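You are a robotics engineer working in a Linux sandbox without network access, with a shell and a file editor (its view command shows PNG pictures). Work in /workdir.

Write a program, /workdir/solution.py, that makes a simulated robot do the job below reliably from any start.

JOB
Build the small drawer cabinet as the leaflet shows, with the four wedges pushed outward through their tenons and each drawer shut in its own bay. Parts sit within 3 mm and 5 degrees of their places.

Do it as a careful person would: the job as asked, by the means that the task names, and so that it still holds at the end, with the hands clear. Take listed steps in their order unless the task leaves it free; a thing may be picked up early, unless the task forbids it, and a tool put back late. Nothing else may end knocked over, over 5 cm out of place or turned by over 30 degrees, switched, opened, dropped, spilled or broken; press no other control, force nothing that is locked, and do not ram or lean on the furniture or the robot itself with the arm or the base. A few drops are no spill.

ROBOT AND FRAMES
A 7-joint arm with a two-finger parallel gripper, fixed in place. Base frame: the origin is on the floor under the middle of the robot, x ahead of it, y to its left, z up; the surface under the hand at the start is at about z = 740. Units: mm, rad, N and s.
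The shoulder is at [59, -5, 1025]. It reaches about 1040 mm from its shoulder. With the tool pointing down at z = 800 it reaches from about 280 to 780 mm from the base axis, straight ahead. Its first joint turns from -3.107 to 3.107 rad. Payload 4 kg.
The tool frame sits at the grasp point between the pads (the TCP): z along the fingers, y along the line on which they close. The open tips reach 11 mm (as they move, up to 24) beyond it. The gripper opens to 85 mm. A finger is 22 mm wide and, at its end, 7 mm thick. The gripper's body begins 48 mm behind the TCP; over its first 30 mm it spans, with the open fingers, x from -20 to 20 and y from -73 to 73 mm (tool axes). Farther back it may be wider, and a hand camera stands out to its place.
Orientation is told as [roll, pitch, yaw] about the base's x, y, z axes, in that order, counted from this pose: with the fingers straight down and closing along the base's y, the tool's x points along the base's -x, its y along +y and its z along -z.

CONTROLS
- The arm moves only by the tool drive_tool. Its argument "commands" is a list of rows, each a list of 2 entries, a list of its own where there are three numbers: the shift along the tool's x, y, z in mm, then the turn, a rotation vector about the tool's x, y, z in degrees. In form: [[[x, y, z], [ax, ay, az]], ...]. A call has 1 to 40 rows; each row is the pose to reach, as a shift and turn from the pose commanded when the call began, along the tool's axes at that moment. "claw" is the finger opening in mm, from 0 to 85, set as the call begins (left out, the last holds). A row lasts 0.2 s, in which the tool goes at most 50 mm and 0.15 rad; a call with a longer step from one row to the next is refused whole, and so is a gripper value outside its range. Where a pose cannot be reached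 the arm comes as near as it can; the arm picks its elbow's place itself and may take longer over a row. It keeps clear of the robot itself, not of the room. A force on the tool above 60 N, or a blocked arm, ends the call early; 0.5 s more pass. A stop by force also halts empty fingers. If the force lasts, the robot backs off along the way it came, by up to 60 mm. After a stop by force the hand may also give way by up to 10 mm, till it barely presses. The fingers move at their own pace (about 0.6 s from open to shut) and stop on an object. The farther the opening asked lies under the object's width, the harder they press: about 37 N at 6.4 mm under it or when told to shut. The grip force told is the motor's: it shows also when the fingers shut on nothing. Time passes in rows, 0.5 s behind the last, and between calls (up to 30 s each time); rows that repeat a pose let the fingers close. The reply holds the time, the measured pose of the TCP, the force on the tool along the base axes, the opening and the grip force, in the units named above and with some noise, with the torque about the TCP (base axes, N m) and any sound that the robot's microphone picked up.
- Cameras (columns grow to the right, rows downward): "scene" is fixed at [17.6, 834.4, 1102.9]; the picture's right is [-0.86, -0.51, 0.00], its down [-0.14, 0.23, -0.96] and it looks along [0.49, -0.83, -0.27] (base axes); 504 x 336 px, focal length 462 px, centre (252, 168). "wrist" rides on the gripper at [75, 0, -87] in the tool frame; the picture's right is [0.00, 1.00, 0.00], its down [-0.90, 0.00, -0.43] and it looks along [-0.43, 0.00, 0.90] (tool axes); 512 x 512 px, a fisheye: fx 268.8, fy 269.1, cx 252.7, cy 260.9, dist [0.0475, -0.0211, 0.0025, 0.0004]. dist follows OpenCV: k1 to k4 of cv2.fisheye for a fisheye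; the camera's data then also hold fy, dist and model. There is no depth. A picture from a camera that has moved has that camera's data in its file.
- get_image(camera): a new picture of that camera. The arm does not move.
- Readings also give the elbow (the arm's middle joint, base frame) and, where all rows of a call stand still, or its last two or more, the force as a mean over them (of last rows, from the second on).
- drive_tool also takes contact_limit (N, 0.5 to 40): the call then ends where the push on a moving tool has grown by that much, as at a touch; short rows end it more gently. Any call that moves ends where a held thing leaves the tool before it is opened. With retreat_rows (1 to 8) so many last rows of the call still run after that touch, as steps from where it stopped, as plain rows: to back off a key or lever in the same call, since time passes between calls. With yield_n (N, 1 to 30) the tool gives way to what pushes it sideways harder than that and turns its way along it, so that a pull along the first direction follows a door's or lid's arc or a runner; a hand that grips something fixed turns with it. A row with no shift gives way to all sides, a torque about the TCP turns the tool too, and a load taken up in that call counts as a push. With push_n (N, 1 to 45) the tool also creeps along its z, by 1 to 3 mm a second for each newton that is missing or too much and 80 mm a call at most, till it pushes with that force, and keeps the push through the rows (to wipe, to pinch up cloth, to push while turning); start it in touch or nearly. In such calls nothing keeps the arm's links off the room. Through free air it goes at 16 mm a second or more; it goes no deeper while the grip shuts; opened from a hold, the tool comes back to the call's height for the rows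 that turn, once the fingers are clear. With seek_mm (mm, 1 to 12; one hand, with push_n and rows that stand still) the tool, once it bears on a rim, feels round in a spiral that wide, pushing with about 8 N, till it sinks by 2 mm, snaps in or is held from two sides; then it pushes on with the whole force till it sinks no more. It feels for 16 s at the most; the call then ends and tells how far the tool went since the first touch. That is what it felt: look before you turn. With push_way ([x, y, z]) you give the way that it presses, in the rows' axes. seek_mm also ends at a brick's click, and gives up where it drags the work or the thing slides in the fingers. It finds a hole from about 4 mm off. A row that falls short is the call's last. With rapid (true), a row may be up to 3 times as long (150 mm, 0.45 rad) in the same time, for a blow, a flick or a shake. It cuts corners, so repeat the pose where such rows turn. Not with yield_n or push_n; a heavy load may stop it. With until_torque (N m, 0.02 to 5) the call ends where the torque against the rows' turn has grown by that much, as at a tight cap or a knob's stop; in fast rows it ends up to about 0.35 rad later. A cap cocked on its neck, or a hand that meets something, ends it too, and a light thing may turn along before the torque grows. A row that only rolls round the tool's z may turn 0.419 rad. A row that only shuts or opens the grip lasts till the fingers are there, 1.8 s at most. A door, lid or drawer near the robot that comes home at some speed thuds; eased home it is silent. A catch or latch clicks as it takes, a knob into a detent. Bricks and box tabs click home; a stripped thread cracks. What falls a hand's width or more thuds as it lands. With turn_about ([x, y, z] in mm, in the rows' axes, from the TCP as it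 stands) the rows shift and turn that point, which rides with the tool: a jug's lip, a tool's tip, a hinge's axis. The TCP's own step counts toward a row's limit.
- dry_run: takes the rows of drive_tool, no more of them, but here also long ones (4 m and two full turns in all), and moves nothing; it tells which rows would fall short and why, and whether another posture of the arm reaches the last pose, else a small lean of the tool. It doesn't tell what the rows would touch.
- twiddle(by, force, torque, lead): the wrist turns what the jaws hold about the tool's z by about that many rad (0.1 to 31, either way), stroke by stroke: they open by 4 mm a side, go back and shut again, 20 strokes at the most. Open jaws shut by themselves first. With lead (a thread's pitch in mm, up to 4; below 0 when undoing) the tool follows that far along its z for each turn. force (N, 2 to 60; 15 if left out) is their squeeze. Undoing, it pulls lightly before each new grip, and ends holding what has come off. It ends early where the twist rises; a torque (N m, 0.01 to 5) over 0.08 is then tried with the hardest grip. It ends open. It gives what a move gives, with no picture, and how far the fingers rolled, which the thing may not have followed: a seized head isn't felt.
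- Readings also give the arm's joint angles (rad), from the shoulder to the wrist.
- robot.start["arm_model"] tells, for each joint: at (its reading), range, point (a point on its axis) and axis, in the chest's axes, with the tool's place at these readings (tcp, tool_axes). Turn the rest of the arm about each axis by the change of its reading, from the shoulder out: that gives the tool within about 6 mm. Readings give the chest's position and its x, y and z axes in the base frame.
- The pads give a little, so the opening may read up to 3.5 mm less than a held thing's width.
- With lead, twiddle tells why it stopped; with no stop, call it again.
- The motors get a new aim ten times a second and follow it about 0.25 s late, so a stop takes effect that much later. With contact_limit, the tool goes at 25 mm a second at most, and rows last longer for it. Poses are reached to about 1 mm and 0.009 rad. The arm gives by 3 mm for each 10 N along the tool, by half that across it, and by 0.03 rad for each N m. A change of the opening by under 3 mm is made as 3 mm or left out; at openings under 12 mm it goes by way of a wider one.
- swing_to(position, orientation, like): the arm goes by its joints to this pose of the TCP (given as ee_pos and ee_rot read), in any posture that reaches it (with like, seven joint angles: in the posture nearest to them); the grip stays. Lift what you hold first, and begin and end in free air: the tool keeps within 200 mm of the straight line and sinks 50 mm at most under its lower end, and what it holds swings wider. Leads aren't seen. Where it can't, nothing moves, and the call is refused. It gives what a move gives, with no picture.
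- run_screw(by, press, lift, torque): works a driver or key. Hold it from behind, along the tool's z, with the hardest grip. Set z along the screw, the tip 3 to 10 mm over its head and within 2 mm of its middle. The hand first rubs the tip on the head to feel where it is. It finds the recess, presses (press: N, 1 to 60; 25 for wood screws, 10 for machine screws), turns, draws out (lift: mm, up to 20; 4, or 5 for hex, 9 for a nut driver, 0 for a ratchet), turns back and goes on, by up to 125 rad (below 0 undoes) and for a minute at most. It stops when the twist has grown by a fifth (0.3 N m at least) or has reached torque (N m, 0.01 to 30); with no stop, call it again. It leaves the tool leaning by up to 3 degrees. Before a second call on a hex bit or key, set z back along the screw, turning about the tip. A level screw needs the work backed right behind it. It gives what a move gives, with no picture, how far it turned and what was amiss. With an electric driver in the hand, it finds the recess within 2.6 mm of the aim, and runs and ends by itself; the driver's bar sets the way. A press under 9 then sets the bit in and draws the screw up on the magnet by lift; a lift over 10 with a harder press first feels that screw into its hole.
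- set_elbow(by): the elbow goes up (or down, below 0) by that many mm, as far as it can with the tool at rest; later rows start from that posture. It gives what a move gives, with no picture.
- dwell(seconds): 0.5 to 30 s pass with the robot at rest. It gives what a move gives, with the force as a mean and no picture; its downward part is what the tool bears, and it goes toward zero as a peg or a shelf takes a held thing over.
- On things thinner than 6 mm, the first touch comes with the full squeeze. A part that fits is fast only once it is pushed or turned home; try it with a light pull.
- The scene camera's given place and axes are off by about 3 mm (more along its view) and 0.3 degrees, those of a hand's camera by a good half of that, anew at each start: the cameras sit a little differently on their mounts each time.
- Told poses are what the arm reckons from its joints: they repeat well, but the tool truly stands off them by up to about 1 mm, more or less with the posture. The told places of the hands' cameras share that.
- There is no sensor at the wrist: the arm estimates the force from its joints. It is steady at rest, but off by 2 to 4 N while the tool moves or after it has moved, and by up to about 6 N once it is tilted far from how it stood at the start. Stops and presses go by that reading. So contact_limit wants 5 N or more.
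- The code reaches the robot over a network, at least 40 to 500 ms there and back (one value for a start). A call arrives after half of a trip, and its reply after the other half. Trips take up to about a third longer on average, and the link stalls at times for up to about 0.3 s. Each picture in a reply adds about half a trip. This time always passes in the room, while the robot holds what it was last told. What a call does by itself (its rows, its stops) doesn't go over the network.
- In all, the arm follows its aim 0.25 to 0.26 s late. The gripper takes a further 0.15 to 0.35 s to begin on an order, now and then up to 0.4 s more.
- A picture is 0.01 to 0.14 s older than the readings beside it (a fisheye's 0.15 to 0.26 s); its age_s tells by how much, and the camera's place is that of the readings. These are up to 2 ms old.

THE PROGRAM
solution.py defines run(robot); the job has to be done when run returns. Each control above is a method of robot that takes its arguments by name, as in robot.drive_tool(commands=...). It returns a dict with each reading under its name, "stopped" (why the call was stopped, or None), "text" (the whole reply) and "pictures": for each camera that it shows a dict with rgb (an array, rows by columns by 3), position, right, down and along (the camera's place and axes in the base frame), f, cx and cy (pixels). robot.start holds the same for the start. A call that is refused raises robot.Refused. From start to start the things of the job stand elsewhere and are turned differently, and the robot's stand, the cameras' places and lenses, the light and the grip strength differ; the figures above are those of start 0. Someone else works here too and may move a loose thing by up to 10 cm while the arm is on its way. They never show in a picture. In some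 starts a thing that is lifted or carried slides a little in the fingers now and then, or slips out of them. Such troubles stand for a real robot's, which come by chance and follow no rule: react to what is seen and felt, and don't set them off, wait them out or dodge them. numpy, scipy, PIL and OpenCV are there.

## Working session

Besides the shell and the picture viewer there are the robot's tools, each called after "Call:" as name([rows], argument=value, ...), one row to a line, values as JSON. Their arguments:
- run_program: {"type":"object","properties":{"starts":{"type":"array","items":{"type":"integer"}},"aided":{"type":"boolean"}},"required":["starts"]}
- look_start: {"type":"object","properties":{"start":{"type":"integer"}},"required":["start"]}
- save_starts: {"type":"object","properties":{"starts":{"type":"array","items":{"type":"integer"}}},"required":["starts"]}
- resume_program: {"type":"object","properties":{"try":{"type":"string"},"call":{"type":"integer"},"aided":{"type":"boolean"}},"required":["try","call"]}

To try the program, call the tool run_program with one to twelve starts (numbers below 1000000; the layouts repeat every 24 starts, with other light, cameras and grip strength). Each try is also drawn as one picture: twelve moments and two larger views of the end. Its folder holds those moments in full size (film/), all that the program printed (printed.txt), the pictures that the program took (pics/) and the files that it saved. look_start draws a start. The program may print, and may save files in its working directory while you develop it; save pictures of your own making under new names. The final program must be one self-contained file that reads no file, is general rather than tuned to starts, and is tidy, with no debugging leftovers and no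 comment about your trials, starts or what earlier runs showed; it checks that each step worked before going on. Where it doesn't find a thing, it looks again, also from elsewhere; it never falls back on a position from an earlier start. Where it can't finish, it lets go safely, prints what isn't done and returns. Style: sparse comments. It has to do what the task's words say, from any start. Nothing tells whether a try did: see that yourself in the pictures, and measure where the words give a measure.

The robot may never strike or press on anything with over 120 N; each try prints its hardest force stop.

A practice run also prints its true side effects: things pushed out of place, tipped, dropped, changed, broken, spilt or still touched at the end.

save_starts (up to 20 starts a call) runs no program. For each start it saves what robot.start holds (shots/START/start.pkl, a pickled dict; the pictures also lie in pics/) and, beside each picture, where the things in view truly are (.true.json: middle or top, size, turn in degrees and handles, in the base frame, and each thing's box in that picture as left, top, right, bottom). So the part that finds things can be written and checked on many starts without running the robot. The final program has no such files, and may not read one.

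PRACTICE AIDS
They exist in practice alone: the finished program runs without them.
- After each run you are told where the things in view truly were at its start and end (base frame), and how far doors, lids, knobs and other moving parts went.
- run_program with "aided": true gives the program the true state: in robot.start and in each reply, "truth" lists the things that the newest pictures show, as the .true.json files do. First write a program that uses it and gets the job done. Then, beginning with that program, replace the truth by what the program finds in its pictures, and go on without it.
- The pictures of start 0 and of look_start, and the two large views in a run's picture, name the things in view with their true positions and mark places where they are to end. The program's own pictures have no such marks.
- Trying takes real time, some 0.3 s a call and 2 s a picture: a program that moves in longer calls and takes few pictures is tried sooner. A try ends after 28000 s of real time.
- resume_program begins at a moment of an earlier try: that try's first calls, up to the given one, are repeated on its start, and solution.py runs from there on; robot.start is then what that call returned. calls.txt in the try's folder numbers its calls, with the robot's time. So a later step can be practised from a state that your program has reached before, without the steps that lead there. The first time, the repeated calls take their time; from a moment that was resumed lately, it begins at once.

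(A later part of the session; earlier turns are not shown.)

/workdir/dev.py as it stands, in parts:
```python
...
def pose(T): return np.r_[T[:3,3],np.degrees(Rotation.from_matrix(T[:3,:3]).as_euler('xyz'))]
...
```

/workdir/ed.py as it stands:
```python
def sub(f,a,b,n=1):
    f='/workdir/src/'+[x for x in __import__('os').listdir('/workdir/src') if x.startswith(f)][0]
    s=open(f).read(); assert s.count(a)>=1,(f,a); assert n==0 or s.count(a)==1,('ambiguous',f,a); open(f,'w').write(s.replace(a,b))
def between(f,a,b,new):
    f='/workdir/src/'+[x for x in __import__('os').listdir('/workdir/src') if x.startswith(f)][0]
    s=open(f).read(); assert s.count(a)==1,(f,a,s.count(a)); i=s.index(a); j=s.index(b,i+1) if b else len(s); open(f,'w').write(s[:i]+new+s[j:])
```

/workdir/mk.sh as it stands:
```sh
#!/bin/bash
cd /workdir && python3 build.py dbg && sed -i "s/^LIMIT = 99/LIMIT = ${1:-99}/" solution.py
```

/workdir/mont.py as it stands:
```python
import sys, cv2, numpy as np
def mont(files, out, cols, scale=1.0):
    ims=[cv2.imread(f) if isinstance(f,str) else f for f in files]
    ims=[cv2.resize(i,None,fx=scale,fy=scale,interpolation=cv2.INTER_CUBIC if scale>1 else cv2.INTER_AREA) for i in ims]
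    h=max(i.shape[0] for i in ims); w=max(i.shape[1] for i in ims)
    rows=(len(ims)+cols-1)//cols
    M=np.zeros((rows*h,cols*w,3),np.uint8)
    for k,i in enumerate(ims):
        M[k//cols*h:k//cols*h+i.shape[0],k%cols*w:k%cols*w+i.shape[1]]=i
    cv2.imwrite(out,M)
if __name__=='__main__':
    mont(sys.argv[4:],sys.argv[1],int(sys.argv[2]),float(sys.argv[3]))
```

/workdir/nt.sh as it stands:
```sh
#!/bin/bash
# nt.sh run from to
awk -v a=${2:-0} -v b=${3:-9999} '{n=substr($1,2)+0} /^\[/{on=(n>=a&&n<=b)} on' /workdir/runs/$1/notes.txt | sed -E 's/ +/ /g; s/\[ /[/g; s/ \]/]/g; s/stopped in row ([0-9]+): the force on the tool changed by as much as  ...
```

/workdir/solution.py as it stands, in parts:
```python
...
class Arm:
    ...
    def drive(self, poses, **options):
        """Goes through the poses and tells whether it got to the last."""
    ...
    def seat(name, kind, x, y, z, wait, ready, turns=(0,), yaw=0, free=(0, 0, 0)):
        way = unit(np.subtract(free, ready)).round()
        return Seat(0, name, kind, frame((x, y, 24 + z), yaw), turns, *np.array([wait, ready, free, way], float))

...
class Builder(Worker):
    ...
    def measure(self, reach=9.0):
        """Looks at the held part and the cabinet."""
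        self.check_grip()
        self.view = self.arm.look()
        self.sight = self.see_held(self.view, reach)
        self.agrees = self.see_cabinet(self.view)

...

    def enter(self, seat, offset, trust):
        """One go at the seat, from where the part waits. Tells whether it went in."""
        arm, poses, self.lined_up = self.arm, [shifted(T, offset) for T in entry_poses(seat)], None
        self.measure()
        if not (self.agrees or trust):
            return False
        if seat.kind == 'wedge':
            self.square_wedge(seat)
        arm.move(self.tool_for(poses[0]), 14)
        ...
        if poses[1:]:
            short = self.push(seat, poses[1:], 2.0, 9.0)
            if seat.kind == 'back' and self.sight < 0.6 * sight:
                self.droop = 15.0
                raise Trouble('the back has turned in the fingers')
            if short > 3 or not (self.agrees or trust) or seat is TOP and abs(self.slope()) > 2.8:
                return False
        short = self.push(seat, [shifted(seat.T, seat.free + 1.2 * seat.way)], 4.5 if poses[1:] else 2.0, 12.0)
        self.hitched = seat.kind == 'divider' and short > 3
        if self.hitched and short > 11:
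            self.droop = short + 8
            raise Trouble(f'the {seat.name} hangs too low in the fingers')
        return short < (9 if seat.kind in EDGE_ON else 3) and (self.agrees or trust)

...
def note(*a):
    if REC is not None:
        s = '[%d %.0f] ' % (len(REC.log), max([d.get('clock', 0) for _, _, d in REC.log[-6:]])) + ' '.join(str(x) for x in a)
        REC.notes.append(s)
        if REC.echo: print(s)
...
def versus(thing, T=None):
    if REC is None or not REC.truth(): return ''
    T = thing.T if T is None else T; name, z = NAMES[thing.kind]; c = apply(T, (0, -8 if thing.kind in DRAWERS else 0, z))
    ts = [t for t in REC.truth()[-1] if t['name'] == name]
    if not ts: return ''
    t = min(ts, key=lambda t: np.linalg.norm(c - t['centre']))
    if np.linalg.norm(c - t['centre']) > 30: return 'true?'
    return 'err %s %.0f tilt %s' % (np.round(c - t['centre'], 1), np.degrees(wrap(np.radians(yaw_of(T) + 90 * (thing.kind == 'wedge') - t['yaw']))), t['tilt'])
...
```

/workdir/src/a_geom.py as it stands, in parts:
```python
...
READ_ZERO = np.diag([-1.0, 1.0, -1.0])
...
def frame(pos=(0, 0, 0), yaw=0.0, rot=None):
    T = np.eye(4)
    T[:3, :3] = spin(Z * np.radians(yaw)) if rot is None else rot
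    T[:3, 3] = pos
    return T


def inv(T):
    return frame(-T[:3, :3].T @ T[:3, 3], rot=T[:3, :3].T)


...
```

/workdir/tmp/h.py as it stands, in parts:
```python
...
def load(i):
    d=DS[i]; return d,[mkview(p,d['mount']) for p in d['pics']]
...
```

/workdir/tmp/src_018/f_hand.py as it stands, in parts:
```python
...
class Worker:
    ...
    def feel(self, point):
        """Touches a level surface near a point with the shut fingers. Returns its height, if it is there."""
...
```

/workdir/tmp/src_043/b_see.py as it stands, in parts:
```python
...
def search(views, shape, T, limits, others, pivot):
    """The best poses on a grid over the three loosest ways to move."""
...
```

```bash
cd /workdir && grep -l "seek" runs/*/calls.txt | head; grep -l seek_mm *.py tmp/*.py tmp/*/*.py 2>/dev/null | head; sed -n 128,133p runs/045_start62/calls.txt | cut -c1-300; cat rs.sh; cat debug.py | head -120
```

```text
128 309.3 s get_image
129 311.2 s drive_tool
130 313.5 s drive_tool
131 313.9 s get_image
132 315.9 s drive_tool
133 318.1 s drive_tool
#!/bin/bash
# rs.sh run stage [limit]: build a solution that resumes from a saved state
cd /workdir && ./mk.sh ${3:-99} && python3 - <<P
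import base64
open('solution.py','a').write("import base64\nSTATE = pickle.loads(base64.b64decode(%r))\n" % base64.b64encode(open('runs/$1/state_%02d.pkl' % $2,'rb').read()))
P
grep "CHECKPOINT $2 " runs/$1/notes.txt


# ---------------------------------------------------------------- debugging
import pickle, time, traceback, warnings
warnings.simplefilter('ignore')
np.set_printoptions(precision=2, suppress=True, linewidth=200)
REC = None
def pose(T): return np.r_[T[:3, 3], np.degrees(Rotation.from_matrix(T[:3, :3]).as_euler('xyz'))]
def note(*a):
    if REC is not None:
        s = '[%d %.0f] ' % (len(REC.log), max([d.get('clock', 0) for _, _, d in REC.log[-6:]])) + ' '.join(str(x) for x in a)
        REC.notes.append(s)
        if REC.echo: print(s)
class Recorder:
    def __init__(s, robot, echo=False):
        s.robot, s.start, s.Refused, s.log, s.notes, s.echo = robot, robot.start, robot.Refused, [], [], echo
        s.due, s.random = None, np.random.default_rng()
        s.keep('start', {}, robot.start)
    def keep(s, name, kw, d):
        e = dict(d); e['pictures'] = {c: {k: v for k, v in p.items() if k != 'rgb'} for c, p in (d.get('pictures') or {}).items()}
        s.log.append((name, kw, e))
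    def __getattr__(s, name):
        def call(**kw):
            if name == 'drive_tool' and DROP and (d := s.dropped(kw)): return d
            try: d = getattr(s.robot, name)(**kw)
            except s.Refused as e:
                s.log.append((name, kw, {'refused': str(e)})); note('REFUSED', e); raise
            s.keep(name, kw, d); return d
        return call
    def dropped(s, kw):
        b = BUILDER
        if b is None or not b.gripping(): s.due = None; return
        now = max(d.get('clock', 0) for _, _, d in s.log[-6:])
        if s.due is None:
            p = DROP.get(b.held.kind.split()[-1], 0) * 0.5 ** getattr(b.held, 'drops', 0)
            s.due = now + s.random.uniform(0.6, 7.5) if s.random.random() < p else np.inf
        k = max(1, int((s.due - now) / 0.2)) if s.due < np.inf else 999
        if k > len(kw['commands']) or 'contact_limit' in kw or 'claw' in kw: return
        b.held.drops = getattr(b.held, 'drops', 0) + 1; s.due = np.inf; still = [[[0, 0, 0], [0, 0, 0]]]
        for more in (dict(commands=kw['commands'][:k]), dict(commands=still, claw=min(85.0, b.grip.width + 8.0)), dict(commands=still * 2, claw=0.0)):
            d = s.robot.drive_tool(**more); s.keep('drive_tool', more, d)
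        note('DROP', b.held.kind, np.round(d['ee_pos']), 'gap', d['finger_gap'])
        return dict(d, stopped='test: the held thing left the tool')
    def truth(s):
        return [d['truth'] for _, _, d in s.log if 'truth' in d]
plain_run = run
def run(robot):
    global REC
    REC = Recorder(robot)
    if STATE is not None: REC.start = dict(STATE['start'], pictures={'wrist': STATE['wrist']})
    t = time.time(); c = time.process_time()
    try: plain_run(REC)
    except Exception: note(traceback.format_exc()); print(traceback.format_exc()[-150:])
    finally:
        note('wall %.0f cpu %.0f' % (time.time() - t, time.process_time() - c))
        pickle.dump(REC.log, open('log.pkl', 'wb')); open('notes.txt', 'w').write('\n'.join(REC.notes) + '\n')
LIMIT = 99
NAMES = {'plinth': ('cabinet plinth', 12), 'left side': ('left cabinet side', 86.5), 'right side': ('right cabinet side', 86.5), 'back': ('white back panel', 75.5), 'divider': ('brown divider', 24.5),
         'shelf': ('lipped shelf', 11.5), 'top': ('crested top board', 29), 'wedge': ('dark wedge', 8), **{d: (d, 20) for d in DRAWERS}}
def versus(thing, T=None):
    if REC is None or not REC.truth(): return ''
    T = thing.T if T is None else T; name, z = NAMES[thing.kind]; c = apply(T, (0, -8 if thing.kind in DRAWERS else 0, z))
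    ts = [t for t in REC.truth()[-1] if t['name'] == name]
    if not ts: return ''
    t = min(ts, key=lambda t: np.linalg.norm(c - t['centre']))
    if np.linalg.norm(c - t['centre']) > 30: return 'true?'
    return 'err %s %.0f tilt %s' % (np.round(c - t['centre'], 1), np.degrees(wrap(np.radians(yaw_of(T) + 90 * (thing.kind == 'wedge') - t['yaw']))), t['tilt'])
STATE = None
def checkpoint(b):
    L = b.layout
    plain = {k: v for k, v in vars(b).items() if k not in ('arm', 'chain', 'layout', 'finder', 'held', 'hold', 'grip', 'gripped', 'feet', 'fitted', 'plan', 'view', 'seat', 'askew')}
    plain['fitted'] = {k: (f.thing.kind, tuple(f.grip), f.turn) for k, f in b.fitted.items()}
    state = dict(wrist={k: v for k, v in REC.start['pictures']['wrist'].items() if k != 'rgb'}, start={k: v for k, v in REC.start.items() if k not in ('pictures', 'truth')} if STATE is None else STATE['start'], aim=b.arm.aim, mount=b.arm.mount, hand_eye=b.arm.hand_eye, finder=vars(b.finder),
                 room=L.room, walls=L.walls, furniture=L.furniture, things=[(t is L.cabinet, {k: v for k, v in vars(t).items() if k != 'shape'}) for t in L.things], plain=plain,
                 q=b.arm.q, gap=b.arm.gap, tool=b.arm.tool)
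    calls = sum('refused' not in d for _, _, d in REC.log) - 1
    pickle.dump(state, open('state_%02d.pkl' % b.done, 'wb')); note('CHECKPOINT', b.done, 'calls', calls)
    return b.done >= LIMIT
def restore(b, s):
    b.arm.aim, b.arm.hand_eye, b.arm.q, b.arm.gap, b.arm.tool = s['aim'], s['hand_eye'], s['q'], s['gap'], s['tool']; b.arm.mount[:] = s['mount']
    b.finder = Finder.__new__(Finder); vars(b.finder).update(s['finder']); vars(b).update(s['plain'])
    b.fitted = {k: Fitted(Thing(f[0], np.eye(4)), Grip(*f[1]), f[2]) for k, f in b.fitted.items()}
    L = b.layout; L.room, L.walls, L.furniture, L.things = s['room'], s['walls'], s['furniture'], []
    L.leaflet = L.furniture[4:]
    for is_cabinet, d in s['things']:
        t = Thing(d['kind'], d['T']); vars(t).update(d); L.things.append(t)
        if is_cabinet: L.cabinet, t.shape = t, STAGES[b.done]
def resumed(b):
    if STATE is None: return False
    restore(b, STATE); experiment(b); return True
BUILDER = None
DROP = {}
def experiment(b):
    global BUILDER
    BUILDER = b
    if SKEW:
        now, tool_for, put_in = [0, 0], Builder.tool_for, Builder.put_in
        def put(self, seat, *a):
            now[:] = (SKEW.get(seat.kind) or [(0, 0)]).pop(0); note('SKEW', now)
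            return put_in(self, seat, *a)
        Builder.put_in, Builder.tool_for = put, lambda self, T: tool_for(self, shifted(T, (*now, 0)))
SKEW = {}
def dump(b, thing, views, reach):
    L = b.layout; n = len(REC.log); cover = [t for t in L.things if t is not thing]
    truth = [t for t in (REC.truth() or [[]])[-1] if t['name'] == NAMES[thing.kind][0]]
    pickle.dump(dict(kind=thing.kind, T=thing.T, centre=thing.centre, room=L.room, walls=L.walls, cover=L.cover(thing), slots=b.slots(thing), table=b.finder.table, truth=truth,
                     tools=[v.tool for v in views], n=n, reach=reach), open('dump_%03d.pkl' % n, 'wb'))
AFTER = ''
def resumed(b):
    if STATE is None: return False
    restore(b, STATE); experiment(b)
    if AFTER:
        b.arm.read(REC.robot.start); b.arm.aim = b.arm.tool
        def lose(kind, was, now):
            t = min((t for t in b.layout.things if t.kind == kind), key=lambda t: np.linalg.norm(t.centre[:2] - was))
            t.T, t.lost, t.racked = frame((*now, 740)), True, False
        exec(AFTER); b.update()
    return True
```

```bash
cd /workdir && ./r - <<'E'
import pickle, numpy as np
from dev import *
log=pickle.load(open('runs/045_start62/log.pkl','rb'))
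st=pickle.load(open('runs/045_start62/state_03.pkl','rb'))
site=[d['T'] for c,d in st['things'] if c][0]
print(pose(site))
for k in list(range(126,133))+list(range(145,171)):
    n,kw,d=log[k]
    if 'ee_pos' not in d or n!='drive_tool': continue
    T=frame(d['ee_pos'], rot=Rotation.from_euler('xyz', d['ee_rot']).as_matrix() @ READ_ZERO)
    c=kw.get('commands')
    print(k,pose(inv(site)@T),np.round(d['force'],1),np.round(d['torque'],2),len(c),np.round(c[-1][0],2),kw.get('contact_limit'))
print(log[159][2]['text'])
E
```

```text
[584.92 238.44 740.     0.     0.   -24.4 ]
127 [  35.56  -30.25   72.   -179.89  -27.1    89.81] [-0.3 -1.4 -0.2] [0.1  0.19 0.17] 5 [ 4.01  0.3  13.99] None
129 [  35.33  -30.24   72.   -179.89  -26.99   89.81] [-0.2 -1.5 -0.3] [0.12 0.19 0.17] 4 [ 0.29 -0.04  0.26] None
130 [  35.77  -30.48   67.9  -179.89  -26.99   89.81] [-1.  -1.6  0.7] [0.27 0.12 0.11] 8 [-5.6   0.1  10.89] 12.0
132 [  35.77  -30.48   67.9  -179.89  -27.1    89.81] [-0.5 -1.1  0. ] [0.27 0.11 0.1 ] 1 [0. 0. 0.] None
145 [  34.72  -39.52   83.4  -180.    -27.1    90.1 ] [ 0.3 -0.6 -0.5] [0.18 0.25 0.1 ] 4 [-0.07 -0.4  -0.13] None
147 [  34.9  -30.    72.5 -180.   -27.1   90.1] [-1.3 -1.5  1.4] [0.15 0.11 0.06] 5 [ 3.66  0.84 13.89] None
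149 [  35.03  -30.05   72.7  -180.    -27.1    90.1 ] [-1.3 -1.5  1.4] [0.15 0.11 0.07] 4 [0.38 0.34 0.18] None
150 [ 36.2  -29.73  70.   179.89 -27.1   90.1 ] [ 0.  -1.8  1.2] [0.21 0.31 0.09] 8 [-5.56  0.11 10.86] 12.0
152 [  35.81  -29.36   72.9  -180.    -27.1    90.1 ] [-1.1 -0.3 -0.1] [ 0.01  0.15 -0.01] 4 [ 1.39 -0.   -2.71] None
153 [ 36.16 -39.09  83.3  179.89 -27.1   90.1 ] [ 0.2  0.1 -1.8] [0.22 0.22 0.14] 5 [ -3.89   0.02 -14.35] None
154 [ 35.01 -38.95  83.6  179.89 -27.1   90.1 ] [ 0.  -0.9 -1. ] [0.34 0.17 0.15] 4 [-0.12 -1.1   0.4 ] None
156 [  34.96  -29.42   72.3  -180.    -27.1    90.1 ] [ 0.5 -1.8 -0.1] [0.17 0.26 0.17] 5 [ 3.68  0.48 14.  ] None
158 [  36.05  -29.15   72.4  -180.    -27.1    90.1 ] [ 0.1 -0.8  0. ] [0.06 0.24 0.1 ] 4 [0.12 0.28 0.11] None
159 [ 36.78 -28.82  69.7  179.71 -27.33  90.21] [0.1 0.6 0.1] [-0.03  0.28  0.  ] 8 [-5.56  0.07 10.86] 12.0
161 [ 36.67 -29.3   72.8  179.71 -27.39  90.21] [ 0.7 -0.4 -0.1] [0.13 0.41 0.09] 4 [ 1.46 -0.   -2.84] None
162 [ 37.17 -38.63  83.5  179.71 -27.39  90.21] [ 0.3 -0.4 -0.7] [0.13 0.26 0.11] 5 [ -3.89   0.02 -14.35] None
163 [ 36.16 -39.09  83.1  179.71 -27.39  90.21] [ 0.1 -0.6  0.1] [0.16 0.2  0.08] 4 [-0.03 -1.04  0.17] None
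165 [ 35.5  -29.4   72.3  179.77 -27.39  90.21] [ 0.4 -0.4 -0.4] [0.2  0.15 0.1 ] 5 [ 3.52  0.24 13.91] None
167 [ 36.63 -28.99  72.4  179.71 -27.33  90.21] [ 0.5 -0.9 -0.5] [0.23 0.16 0.09] 4 [ 0.    0.64 -0.27] None
168 [ 36.65 -28.54  69.7  179.77 -27.33  90.21] [-0.9 -0.7  1.2] [0.02 0.11 0.  ] 8 [-5.77 -0.16 10.88] 12.0
170 [ 37.16 -29.41  73.1  179.71 -27.39  90.21] [ 0.  -0.6 -0.7] [ 0.07  0.17 -0.05] 4 [ 1.47 -0.   -2.87] None
clock: 367.9
ee_pos: [606.5, 197.0, 809.7]
ee_rot: [0.005, 0.477, -1.993]
force: [0.1, 0.6, 0.1]
torque: [-0.03, 0.28, 0.0]
finger_gap: 9.4
grasp_force: 28.0
joint angles: [0.208, 0.766, 0.112, 1.691, -0.911, 0.616, 1.754]
elbow: [347.2, 55.0, 1326.9]
joints allow a turn about the tool's z of: [5.061, -2.967]
chest position: [-0.2, 0.2, 1024.8]
chest axes: [[1.0, 0.0, 0.0], [0.0, 1.0, 0.0], [0.0, 0.0, 1.0]]
stopped in row 8: the force on the tool changed by as much as was asked; the commanded pose now lies on the row's line, as far along as the tool got
```

```bash
cd /workdir && cp -r src tmp/src_045 && ./r - <<'E'
from ed import *
sub('g', """    def enter(self, seat, offset, trust):""", '''    def feel(self, seat):
        """Feels round with a part that bears on the rim of its seat. Returns how far it then stays short."""
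        arm, way = self.arm, self.site[:3, :3] @ seat.way
        before = arm.tool  # dbg
        arm.drive([arm.aim] * 2, push_n=9.0, seek_mm=3.0, push_way=(way @ arm.aim[:3, :3]).tolist())
        note('felt', (inv(self.site) @ arm.tool - inv(self.site) @ before)[:3, 3], arm.force, pose(inv(arm.aim) @ arm.tool), arm.reply['text'].splitlines()[-2:])  # dbg
        arm.aim = arm.tool
        self.measure()
        note('felt', (seat.T - inv(self.site) @ self.held.T)[:3, 3], versus(self.held))  # dbg
        return (seat.T - inv(self.site) @ self.held.T)[:3, 3] @ seat.way + 1.2

    def enter(self, seat, offset, trust):''')
sub('g', """        self.hitched = seat.kind == 'divider' and short > 3
""", """        if seat.kind == 'divider' and 3 < short <= 11:
            short = self.feel(seat)
        self.hitched = seat.kind == 'divider' and short > 3
""")
E
./rs.sh 045_start62 3 6; echo "SKEW = {'divider': [(1.6, 0.3), (0.3, -1.8), (-1.6, 1.2)]}" >> solution.py; grep CHECKPOINT runs/045_start62/notes.txt | head -8
```

```text
2863 lines
[117 275] CHECKPOINT 3 calls 116
[56 132] CHECKPOINT 0 calls 55
[75 174] CHECKPOINT 1 calls 74
[93 216] CHECKPOINT 2 calls 92
[117 275] CHECKPOINT 3 calls 116
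[279 614] CHECKPOINT 4 calls 278
[298 658] CHECKPOINT 5 calls 297
[319 706] CHECKPOINT 6 calls 318
[337 751] CHECKPOINT 7 calls 336
```

Call:
resume_program(try="045_start62", call=116, aided=true)

```text
start 62: the program ran to its end; ended at 499 s after 89 calls; force stops 0; side effects: none; picture: runs/046_start62/film.png
truly, at the start (base frame, mm): cabinet plinth middle [565.0, 257.0, 752.0], turned -47.0 degrees; left cabinet side middle [312.0, 570.0, 850.0], turned -45.0 degrees; right cabinet side middle [348.0, 535.0, 850.0], turned -45.0 degrees; white back panel middle [655.0, 330.0, 822.0], turned -45.0 degrees; brown divider middle [385.0, 498.0, 775.0], turned -45.0 degrees; brown divider middle [416.0, 467.0, 775.0], turned -45.0 degrees; brown divider middle [447.0, 436.0, 775.0], turned -45.0 degrees; brown divider middle [478.0, 405.0, 775.0], turned -45.0 degrees; lipped shelf middle [714.0, -28.0, 751.0], turned -44.0 degrees; lipped shelf middle [808.0, 18.0, 751.0], turned -46.0 degrees; crested top board middle [886.0, 115.0, 769.0], turned -42.0 degrees; dark wedge middle [407.0, 238.0, 748.0], turned -168.0 degrees; dark wedge middle [274.0, 366.0, 748.0], turned 157.0 degrees; dark wedge middle [521.0, 100.0, 748.0], turned -120.0 degrees; dark wedge middle [677.0, 142.0, 748.0], turned -123.0 degrees; blue drawer middle [184.0, 511.0, 760.0], turned 124.0 degrees
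truly, at the end (base frame, mm): cabinet plinth middle [587.0, 240.0, 752.0], turned -26.0 degrees; left cabinet side middle [493.0, 288.0, 850.0], turned -26.0 degrees; right cabinet side middle [681.0, 194.0, 850.0], turned -26.0 degrees; white back panel middle [603.0, 275.0, 840.0], turned -27.0 degrees; brown divider middle [385.0, 498.0, 775.0], turned -45.0 degrees; brown divider middle [416.0, 467.0, 775.0], turned -45.0 degrees; brown divider middle [554.0, 253.0, 781.0], turned -26.0 degrees; brown divider middle [617.0, 223.0, 781.0], turned -27.0 degrees; lipped shelf middle [585.0, 235.0, 817.0], turned -26.0 degrees; lipped shelf middle [808.0, 18.0, 751.0], turned -46.0 degrees; crested top board middle [886.0, 115.0, 769.0], turned -42.0 degrees; dark wedge middle [407.0, 238.0, 748.0], turned -168.0 degrees; dark wedge middle [274.0, 366.0, 748.0], turned 157.0 degrees; dark wedge middle [521.0, 100.0, 748.0], turned -120.0 degrees; dark wedge middle [602.0, 77.0, 748.0], turned -165.0 degrees; blue drawer middle [184.0, 511.0, 760.0], turned 124.0 degrees
```

```bash
cd /workdir; W=330 ./nt.sh 046_start62 0 99 | grep "felt\|pushed\|ready\|SKEW\|stop\|seated\|REDO\|MISS\|TROUBLE"
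```

```text
[9 297] SKEW [1.6, 0.3]
[14 309] ready bottom divider [-0.1 0.23 0.47 -0.13 -0.13 0.01] F [-0.4 -1.1 -0.4]
[15 311] stop touch row 8 off 8.3 0.3 [-0.7 -1.5 0.7] [-0.39 1.01 -0.94 1.66 0.75 0.54 0.39]
[16 311] pushed False F [-0.7 -1.5 0.7] missing [-2.44 -0.63 -7.98] lean [0.06 -0.14 -0.06] err [-0.3 0.1 -0.6] 1 t1
[17 318] stop stopped in row 2: it sank and bears again, or is held from two sides; the commanded pose is now the measured one off 9.1 1.0 [0.9 -0.5 0.3] [-0.36 1 -0.9 1.69 0.76 0.5 0.37]
[17 318] felt [-4.06 1.67 -7.8] [0.9 -0.5 0.3] [0 0 0 0 0 0.] ['chest axes: [[1.0, 0.0, 0.0], [0.0, 1.0, 0.0], [0.0, 0.0, 1.0]]', 'stopped in row 2: it sank and bears again, or is held from two sides; the commanded pose is now the measured one']
[18 318] felt [0.67 -0.59 1.28] err [0 -0.5 -0.9] 0 t1
[23 330] seated bottom divider 0.76 0.78 108 [-0.14 -0.77 -0.2 0.16 -0.08 -0.38] [-0.08 -0.41 -0.3 1.18 -0.17 -0.5] err [-0.1 -0.4 0.5] 1 t0
[30 347] SKEW [0.3, -1.8]
[35 362] ready bottom divider [-0.02 -0.26 0.37 -0.13 -0.02 0.02] F [-0.9 -0.6 -0.3]
[36 364] stop touch row 8 off 7.9 0.1 [-1.5 -0.3 1.1] [0.26 0.68 0.06 1.9 -1.02 0.48 1.83]
[37 364] pushed False F [-1.5 -0.3 1.1] missing [0.1 1.25 -7.5] lean [0.1 -0.06 -0.01] err [-0 0.1 1.8] 0 t5
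[38 382] felt [0.36 0.68 -1.22] [-0.2 2.4 5.7] [0.36 0.18 1.95 -0.76 0.39 1.04] ['chest position: [-0.3, 0.2, 1024.8]', 'chest axes: [[1.0, 0.0, 0.0001], [0.0, 1.0, 0.0], [-0.0001, 0.0, 1.0]]']
[39 382] felt [-0.05 -0.03 -4.98] err [0.5 0.8 1.7] -0 t7
[42 390] stop None off 7.0 1.1 [-0.6 -1.2 0.] [-0.24 1.34 -0.14 0.67 -0.64 1.78 2.25]
[44 392] seated bottom divider 0.66 0.78 136 [-0.5 0.01 0.15 -0.28 0.09 -0.27] [-0.26 -3.33 1.89 -5.17 0.25 0.3] err [2.1 2.7 -3.5] -1 t7
[46 400] seated bottom divider 0.45 0.74 140 [-0.95 -1.48 0 -0.35 -0.12 -0.82] [-0.55 -6.55 1.17 -7.73 -0.16 0.56] err [1.9 3 -3.5] -1 t7
[46 400] REDO
[53 418] SKEW [-1.6, 1.2]
[59 428] ready bottom divider [-0.43 0.15 -0.24 0.16 -0.11 -0.07] F [-2.3 -3.7 0.6]
[61 430] pushed True F [-2.7 -4.4 7.7] missing [1.1 -0.73 -5.17] lean [-0.17 -0.01 -0.07] err [-0 -1.4 -2.7] 0 t1
[62 433] stop stopped in row 2: it sank and bears again, or is held from two sides; the commanded pose is now the measured one off 1.8 0.8 [-0.7 -1.7 0.1] [-0.17 0.8 -0.47 2 -1.33 0.18 2.3]
[62 433] felt [0.04 -1.06 -5.82] [-0.7 -1.7 0.1] [-1.56 0.79 0.52 -0.33 0.69 0.3] ['chest axes: [[1.0, 0.0, 0.0], [0.0, 1.0, 0.0], [0.0, 0.0, 1.0]]', 'stopped in row 2: it sank and bears again, or is held from two sides; the commanded pose is now the measured one']
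[63 433] felt [0.13 0.81 1.81] err [-0.1 -1 -4.5] -0 t6
[67 442] seated bottom divider 0.81 0.83 112 [0.09 -0.35 -0.68 -0.18 0.24 0.15] [-0.16 -0.61 -0.9 -0.63 0.33 0.52] err [1.6 -1.3 0.5] -0 t0
[74 460] SKEW [0, 0]
[80 473] ready lower shelf [-0.18 0.32 0.27 -0 0.15 -0.07] F [-0.8 -1.4 -1.3]
[82 476] pushed True F [0.1 -0.9 1.1] missing [0.22 0.43 0.38] lean [0.05 -0.01 0.03] err [0.3 -0.2 -0.2] 0 t0
[84 480] pushed True F [-1.5 -1.8 2.1] missing [0.16 0.27 0.61] lean [0.02 0.09 0.09] err [-0.6 -0.6 -1.1] 0 t0
[88 488] seated lower shelf 0.76 0.78 193 [0.28 0.46 -0.32 0.27 -0.15 0.32] [0.25 0.62 -0.57 0.42 -0.12 0.34] err [-1 -1.2 0.5] -0 t0
```

```bash
cd /workdir && ./r - <<'E'
import pickle, numpy as np
from dev import *
log=pickle.load(open('runs/046_start62/log.pkl','rb'))
st=pickle.load(open('runs/046_start62/state_04.pkl','rb'))
site=[d['T'] for c,d in st['things'] if c][0]
for k in list(range(13,21))+list(range(33,44))+list(range(58,66)):
    n,kw,d=log[k]
    if 'ee_pos' not in d or n!='drive_tool': continue
    T=frame(d['ee_pos'], rot=Rotation.from_euler('xyz', d['ee_rot']).as_matrix() @ READ_ZERO)
    c=kw.get('commands')
    print(k,pose(inv(site)@T),np.round(d['force'],1),len(c),np.round((inv(site)@T)[:3,:3]@c[-1][0],1),kw.get('contact_limit'),kw.get('seek_mm'),kw.get('claw'))
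print(log[37][2]['text'][-420:]); print([k for k in log[37][2]]); print({k:v for k,v in log[16][2].items() if k not in('text','pictures','truth')})
E
```

```text
13 [ 36.39 -31.37  72.2  179.89 -26.53  89.46] [-0.4 -1.1 -0.4] 4 [ 0.3  0.2 -0. ] None None None
14 [ 36.4  -31.14  68.8  179.71 -26.81  89.57] [-0.7 -1.5  0.7] 8 [ -0.1   0.1 -12.1] 12.0 None None
16 [ 32.71 -29.5   60.7  178.97 -26.7   89.51] [ 0.9 -0.5  0.3] 2 [0. 0. 0.] None 3.0 None
18 [ 32.75 -29.59  60.7  179.08 -26.7   89.4 ] [ 0.3 -0.1 -0.2] 1 [0. 0. 0.] None None 17.0
19 [ 32.38 -29.98 105.3  179.08 -26.7   89.4 ] [ 0.1 -0.8 -0.3] 7 [ 0.1 -0.  45. ] None None None
34 [-34.69 -32.02  72.6  179.89 -26.7   89.91] [-0.9 -0.6 -0.3] 4 [ 0.2  0.7 -0.1] None None None
35 [-34.89 -31.56  68.6  179.89 -26.7   89.91] [-1.5 -0.3  1.1] 8 [ -0.1   0.  -12.2] 12.0 None None
37 [-34.28 -30.96  67.   179.77 -27.1   88.77] [-0.2  2.4  5.7] 2 [0. 0. 0.] None 3.0 None
39 [-34.38 -31.23  67.1  179.77 -27.1   88.71] [-0.5 -1.  -0.3] 1 [0. 0. 0.] None None 17.0
40 [-32.95 -34.2  107.6  179.71 -26.7   87.85] [-0.3 -1.  -0.5] 7 [-0.   0.3 45. ] None None None
41 [  93.1  -112.08   88.8  -179.14  -57.81  139.07] [-0.6 -1.2  0. ] 12 [122.9  64.6 -54.9] None None None
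42 [  15.95 -135.47  140.7   179.77  -39.99  111.11] [ 0.2  1.2 -1.4] 8 [-83.5  29.4  35.7] None None None
58 [ -36.26  -32.17   68.6  -179.89  -34.61   88.08] [-2.3 -3.7  0.6] 4 [-0.4  0.8  0.1] None None None
59 [-36.44 -32.25  61.6  179.71 -35.18  88.42] [-2.7 -4.4  7.7] 8 [  0.2  -1.  -12.1] 12.0 None None
61 [-35.53 -33.82  55.2  179.89 -35.41  87.62] [-0.7 -1.7  0.1] 2 [0. 0. 0.] None 3.0 None
63 [-35.62 -33.86  55.2  180.   -35.41  87.62] [-0.4 -1.2  0.1] 1 [0. 0. 0.] None None 17.0
64 [-35.42 -33.33 100.7  179.89 -35.41  87.62] [ 0.7 -1.1 -1. ] 7 [-0. -0. 45.] None None None
65 [  93.63 -103.42   85.1   179.48  -57.93  141.31] [ 0.3  0.  -1.2] 19 [124.6  68.  -37.7] None None None
 2.4, 5.7]
mean force: [-0.91, -0.78, 7.77]
torque: [0.27, 0.11, 0.09]
finger_gap: 8.6
grasp_force: 28.5
joint angles: [0.223, 0.688, -0.002, 1.904, -1.011, 0.435, 1.813]
elbow: [321.0, 53.9, 1349.9]
joints allow a turn about the tool's z of: [5.061, -3.316]
the tool went since the first touch: [0.7, -0.1, -1.3]
chest position: [-0.3, 0.2, 1024.8]
chest axes: [[1.0, 0.0, 0.0001], [0.0, 1.0, 0.0], [-0.0001, 0.0, 1.0]]
['stopped', 'text', 'clock', 'ee_pos', 'ee_rot', 'force', 'mean force', 'torque', 'finger_gap', 'grasp_force', 'joint angles', 'elbow', "joints allow a turn about the tool's z of", 'the tool went since the first touch', 'chest position', 'chest axes', 'truth', 'pictures']
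{'stopped': 'stopped in row 2: it sank and bears again, or is held from two sides; the commanded pose is now the measured one', 'clock': 318.2, 'ee_pos': [603.3, 198.7, 800.7], 'ee_rot': [0.018, 0.466, -1.998], 'force': [0.9, -0.5, 0.3], 'mean force': [-1.12, -1.93, 7.03], 'torque': [0.11, 0.15, 0.14], 'finger_gap': 8.6, 'grasp_force': 27.6, 'joint angles': [-0.365, 1.002, -0.899, 1.686, 0.764, 0.497, 0.367], 'elbow': [386.1, -132.0, 1256.2], "joints allow a turn about the tool's z of": [4.887, -2.967], 'the tool went since the first touch': [-2.9, 2.8, -8.0], 'chest position': [-0.2, 0.2, 1024.8], 'chest axes': [[1.0, 0.0, 0.0], [0.0, 1.0, 0.0], [0.0, 0.0, 1.0]], 'stopped in row 2': 'it sank and bears again, or is held from two sides; the commanded pose is now the measured one'}
```

```bash
cd /workdir && W=200 ./nt.sh 045_start60 360 388 | grep -v "route\|follow\|elbow"; grep -h "seated wedge" runs/04[35]_*/notes.txt | ./r -c "
import sys,re,numpy as np
R=[]
for l in sys.stdin:
    m=re.search(r'wedge (\S+) (\S+) (\d+) \[(.*?)\] \[(.*?)\]',l)
    R.append([float(m.group(1)),float(m.group(2))]+[float(x) for x in m.group(5).split()])
R=np.array(R); print(len(R)); print(np.percentile(R,[0,1,5,25,50,75,95,99,100],axis=0).round(2))
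"
```

```text
[360 778] held wedge 0.6 0.6 48 [0 -0.19 0 0 0 0.01] [0 -0.22 0 0 0 0.01] nominal 
[360 778] cabinet 0.64 0.65 236 [-0.15 0.78 0.15 0.03] [-0.16 0.95 0.13] 
[367 787] held wedge 0.47 0.47 48 [-0.02 -0.24 0 0 0 0.01] [-0.02 -0.28 -0 -0 0 0.01] nominal 
[367 787] cabinet 0.64 0.65 221 [-0.23 0.85 0.08 0.04] [-0.23 1.11 0.19] 
[368 789] ready wedge [-0.52 -0.06 -0.06 0.23 -0 0.03] F [1.1 -0.1 -1.7]
[370 791] held wedge 0.59 0.62 22 [0.37 -0.27 0 -0 -0.01 0.01] [0.41 -0.29 0 0 -0.01 0.] nominal 
[370 791] cabinet 0.59 0.59 271 [-0.4 0.79 0.13 -0.02] [-0.39 0.97 0.07] 
[370 791] pushed True F [1.4 0.6 -1.4] missing [0.34 -0.81 0.38] lean [-0.03 -0.1 0.] 
[372 794] held wedge 0.49 0.53 34 [0.22 -0.24 0 0 -0.01 0.02] [0.28 -0.25 0 0 -0.01 0.02] nominal 
[372 794] cabinet 0.58 0.58 268 [-0.53 0.54 0.08 -0.06] [-0.55 0.56 -0.05] 
[372 794] pushed True F [2.3 0.7 -0.1] missing [0.3 -0.1 0.23] lean [-0.07 -0.11 0.02] 
[377 809] overlook 0.55 976 [0.06 0.57 0.1] 
[377 809] seated wedge 0.74 0.87 40 [0.01 1.56 -0.22 -0.06 0.02 0.08] [-0.03 2.49 -0.29 -0.07 0.05 0.15] 
[379 817] overlook 0.57 1042 [-0.13 -0.4 -0.15] 
[379 817] seated wedge 0.74 0.89 40 [-0.07 1.57 -0.34 -0.09 0.01 0.12] [-0.19 2.41 -0.3 -0.13 0.04 0.21] 
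[379 817] REDO
[383 829] gripped wedge gap 10.0 off [-0.27 -0.23 -0.3 0.29 0.11 -0.25] F [1.1 2.1 -0.6]
[385 833] room 2.231417341881496
[387 843] stop None off 10.5 0.2 [-1.7 -2.6 18.8] [2.93 -0.5 2.09 1.63 0.45 1.28 1.96]
[388 853] stop None off 9.6 0.7 [2.1 1.6 -0.6] [2.96 -0.64 1.61 1.06 0.69 1.97 1.83]
168
[[ 0.63  0.67 -0.84 -1.04 -0.67 -0.3  -0.19 -0.44]
 [ 0.64  0.68 -0.64 -1.   -0.54 -0.25 -0.17 -0.32]
 [ 0.67  0.73 -0.45 -0.38 -0.44 -0.23 -0.13 -0.21]
 [ 0.73  0.8  -0.2   0.72 -0.36 -0.15 -0.06 -0.11]
 [ 0.77  0.83  0.02  1.18 -0.29 -0.11 -0.02  0.02]
 [ 0.81  0.87  0.21  1.67 -0.19 -0.07  0.04  0.16]
 [ 0.85  0.9   0.43  2.17 -0.03 -0.02  0.13  0.27]
 [ 0.88  0.91  0.58  2.46  0.15  0.02  0.15  0.32]
 [ 0.89  0.92  0.6   2.49  0.29  0.06  0.17  0.36]]
```

```bash
cd /workdir && grep -c "seated wedge.*err" runs/*/notes.txt | grep -v ":0" | tr '\n' ' '; grep -h "seated wedge.*err" runs/0[234]*/notes.txt | tail -24 | cut -c1-170 | sed -E 's/ +/ /g'; sed -n 300,345p src/a_geom.py
```

```text
runs/017_start1/notes.txt:3 runs/017_start9/notes.txt:4 runs/018_start1/notes.txt:4 runs/022_start0/notes.txt:4 runs/022_start5/notes.txt:3 runs/022_start7/notes.txt:4 runs/023_start13/notes.txt:8 runs/023_start14/notes.txt:1 runs/023_start15/notes.txt:8 runs/023_start17/notes.txt:8 runs/023_start18/notes.txt:1 runs/023_start19/notes.txt:4 runs/023_start20/notes.txt:8 runs/023_start22/notes.txt:4 runs/023_start23/notes.txt:8 runs/024_start12/notes.txt:8 runs/024_start14/notes.txt:8 runs/024_start16/notes.txt:8 runs/024_start18/notes.txt:10 runs/024_start19/notes.txt:8 runs/024_start21/notes.txt:8 runs/027_start6/notes.txt:1 runs/027_start8/notes.txt:4 runs/030_start2/notes.txt:3 runs/030_start3/notes.txt:4 runs/030_start6/notes.txt:2 runs/030_start7/notes.txt:8 runs/030_start8/notes.txt:4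 runs/030_start9/notes.txt:8 runs/032_start10/notes.txt:8 runs/032_start11/notes.txt:8 runs/032_start14/notes.txt:9 runs/032_start17/notes.txt:8 runs/032_start19/notes.txt:8 runs/032_start2/notes.txt:8 runs/032_start21/notes.txt:8 runs/032_start23/notes.txt:8 runs/033_start12/notes.txt:8 runs/034_start13/notes.txt:9 [349 739] seated wedge 0.76 0.84 53 [ 0.55 1.39 0. -0.11 -0.05 0.17] [ 0.54 1.94 0.01 -0.15 -0.11 0.28] err [ 1.2 -0.1 -0.8] -0 tilt 0
[375 786] seated wedge 0.74 0.76 53 [-0.15 -0.16 0.08 -0.13 0.01 -0.22] [-0.17 -0.26 0.02 -0.28 0.03 -0.46] err [-0.2 0.4 -0.8] 3 tilt 0
[401 832] seated wedge 0.78 0.84 53 [ 0.51 1.36 -0.07 -0.08 -0.06 0.12] [ 0.46 2.01 -0. -0.08 -0.12 0.17] err [ 0.5 0.9 -0.8] 0 tilt 0
[501 1077] seated wedge 0.79 0.85 53 [-0.37 1.49 -0.01 -0.1 0.05 -0.13] [-0.29 2.01 0.07 -0.14 0.11 -0.22] err [-2.8 1.8 -0.8] -0 tilt 0
[503 1080] seated wedge 0.79 0.82 53 [ 0.35 1.16 -0.09 -0.11 -0.05 0.16] [ 0.35 1.55 -0.14 -0.15 -0.11 0.27] err [ 0.5 -0.1 -0.8] -0 tilt 0
[505 1083] seated wedge 0.71 0.76 53 [-0.17 -0.28 0.1 -0.15 -0. -0.27] [-0.19 -0.43 0.01 -0.33 0.01 -0.56] err [ 0.4 1.5 -0.8] 3 tilt 0
[507 1086] seated wedge 0.78 0.84 53 [ 0.39 1.3 -0.12 -0.09 -0.06 0.14] [ 0.35 1.78 -0.11 -0.11 -0.12 0.22] err [ 0.7 0.4 -0.8] -0 tilt 0
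[206 652] seated wedge 0.81 0.85 53 [-0.4 1.19 -0.03 -0.02 0.07 -0.02] [-0.41 1.56 -0.07 -0.02 0.15 -0.05] err [-1.6 -0.6 -0.8] -1 tilt 0
[234 716] seated wedge 0.82 0.83 52 [ 0.03 0.43 -0.16 -0.02 -0.06 0.04] [ 0.07 0.59 -0.19 -0.02 -0.13 0.06] err [ 0.2 -0.8 -0.8] 1 tilt 0
[259 763] seated wedge 0.83 0.83 53 [ 0.07 0.16 -0.1 -0.02 0.08 -0.04] [ 0.07 0.22 -0.14 -0.04 0.16 -0.1 ] err [-0.6 -1.1 -0.8] -1 tilt 0
[302 849] seated wedge 0.86 0.87 50 [ 0.33 0.4 -0.04 -0.02 -0.05 0.06] [ 0.4 0.5 -0.13 -0.02 -0.11 0.1 ] err [ 0.5 -1.8 -0.8] 1 tilt 0
[427 1194] seated wedge 0.84 0.88 53 [-0.27 1.25 -0.07 -0.03 0.06 -0.04] [-0.3 1.63 -0.1 -0. 0.14 -0.03] err [-1.8 -0.4 -0.8] -0 tilt 0
[430 1199] seated wedge 0.87 0.89 52 [ 0.12 0.16 -0.12 -0.04 -0.05 0.09] [ 0.06 0.2 -0.26 -0.09 -0.02 0.22] err [ 0.4 -0.4 -0.8] 1 tilt 0
[432 1203] seated wedge 0.86 0.87 53 [-0.24 0.26 -0.07 0. 0.07 0.01] [-0.32 0.32 -0.2 0.01 0.14 0.02] err [-1.2 -1.5 -0.8] -1 tilt 0
[434 1206] seated wedge 0.87 0.88 52 [ 0.33 0.34 -0.03 -0.03 -0.05 0.09] [ 0.4 0.41 -0.12 -0.04 -0.12 0.15] err [ 0.2 -1.5 -0.8] 1 tilt 0
[47 629] seated wedge 0.75 0.87 52 [-0.06 1.29 -0.04 -0.1 0.07 -0.05] [ 0.06 1.98 -0.29 -0.2 0.04 -0.18] err [-0.6 0.9 -0.8] 0 tilt 0
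[91 713] seated wedge 0.74 0.86 50 [ 0.09 1.56 0.03 -0.1 -0.04 0.07] [ 0.08 2.39 -0.23 -0.24 -0.06 0.27] err [ 3.3 -0.7 -0.8] 0 tilt 0
[94 725] seated wedge 0.68 0.77 53 [ 0.14 1.12 -0.03 -0.07 -0.05 0.07] [ 0.05 2.29 -0.22 -0.15 -0.07 0.27] err [ 2.8 -1.7 -0.8] 0 tilt 0
[121 781] seated wedge 0.77 0.89 53 [-0.06 1.04 -0.05 -0.07 0.07 -0.01] [ 0.12 1.5 -0.28 -0.1 -0.02 -0.05] err [ 0. 0.2 -0.8] 0 tilt 0
[155 837] seated wedge 0.81 0.9 40 [-0.39 1.27 -0.33 -0.07 -0.01 0.02] [-0.43 1.9 -0.53 -0.14 0.01 0.11] err [ 2.3 -0.6 -0.8] 0 tilt 0
[264 1100] seated wedge 0.78 0.86 53 [-0.05 1.13 -0.04 -0.1 0.06 -0.05] [ 0. 1.59 -0.23 -0.21 0.1 -0.25] err [ 0.2 0.8 -0.8] 0 tilt 0
[266 1103] seated wedge 0.79 0.87 53 [ 0.1 1.09 -0.03 -0.09 -0.06 0.05] [ 0.07 1.53 -0.18 -0.18 -0.08 0.23] err [ 3.2 -0.7 -0.8] 0 tilt 0
[268 1106] seated wedge 0.81 0.86 53 [-0.05 0.89 -0.06 -0.07 0.07 -0.01] [ 0.02 1.22 -0.27 -0.15 0.02 -0.13] err [-0.4 0.5 -0.8] 0 tilt 0
[270 1109] seated wedge 0.77 0.86 40 [-0.36 1.06 -0.32 -0.12 0.01 0.1 ] [-0.38 1.49 -0.46 -0.21 0.03 0.23] err [ 3.1 -0.5 -0.8] 0 tilt 0
    s.edge((-103.5, -39, 0), (103.5, -39, 0), -Y)
    return s


def top_shape():
    s = Shape((-125, 125, -55, 55, 0, 12), (-33, 33, -6, 6, 12, 44), (-22, 22, -6, 6, 44, 58))
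    s.flat(-125, 125, -55, 55, 12, pale=True)
    for x, y in grid((-105, 105), (-20, 20)):
        s.flat(x - 6.4, x + 6.4, y - 13.4, y + 13.4, 12, pale=True, hole=True)
    return s


def wedge_shape():
    """The tip points along y."""
    s = Shape((-5, 5, -24, -8, 0, 14), (-5, 5, -8, 8, 0, 11.7), (-5, 5, 8, 24, 0, 8.5), step=2.5)
    s.face([(-5, 20, 9.6), (-5, -24, 16), (5, -24, 16), (5, 20, 9.6)], unit(np.array([0, 7, 48])), skip=(3,))
    s.face([(-5, -24, 0), (5, -24, 0), (5, -24, 16), (-5, -24, 16)], -Y, skip=(2,))
    s.face([(-5, 20, 0), (-5, -24, 0), (5, -24, 0), (5, 20, 0)], -Z, skip=(3,))
    s.edge((4, 24, 9), (-4, 24, 9), Z)
    s.edge((4, 24, 0.7), (-4, 24, 0.7), Y)
    for k in (-1, 1):
        s.face([(5 * k, y, z) for y, z in ((-24, 0), (20, 0), (20, 9.6), (-24, 16))], X * k, skip=(1, 2))
    return s


def fallen_wedge_shape():
    """With the edges that show only from the side or from below."""
    s = Shape(*wedge_shape().boxes, step=2.5)
    s.prism([(-24, 0), (22, 0), (22, 9), (-24, 16)], -5, 5, skip=(1,))
    tip = [(4, 24, 7.8), (-4, 24, 7.8), (-4, 24, 1), (4, 24, 1)]
    for a, b, normal in zip(tip, tip[1:] + tip[:1], (Z, -X, -Z, X)):
        s.edge(a, b, normal)
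    return s


def fallen_drawer_shape():
    s = Shape(*drawer_shape().boxes, step=3)
    s.block(-29, 29, -39, 38, 0, 40)
    s.flat(-25, 25, -33, 35, 40, hole=True)
    return s


def drawer_shape():
    s = Shape((-29, -25, -39, 38, 0, 40), (25, 29, -39, 38, 0, 40), (-29, 29, -39, -33, 0, 40),
              (-28, 28, 35, 39, 0, 39), (-29, 29, -39, 38, 0, 4), (-6, 6, -55, -39, 11, 23), step=3)
    s.face([(-29, 35, 40), (-29, -39, 40), (29, -39, 40), (29, 35, 40)], Z, skip=(3,))
```

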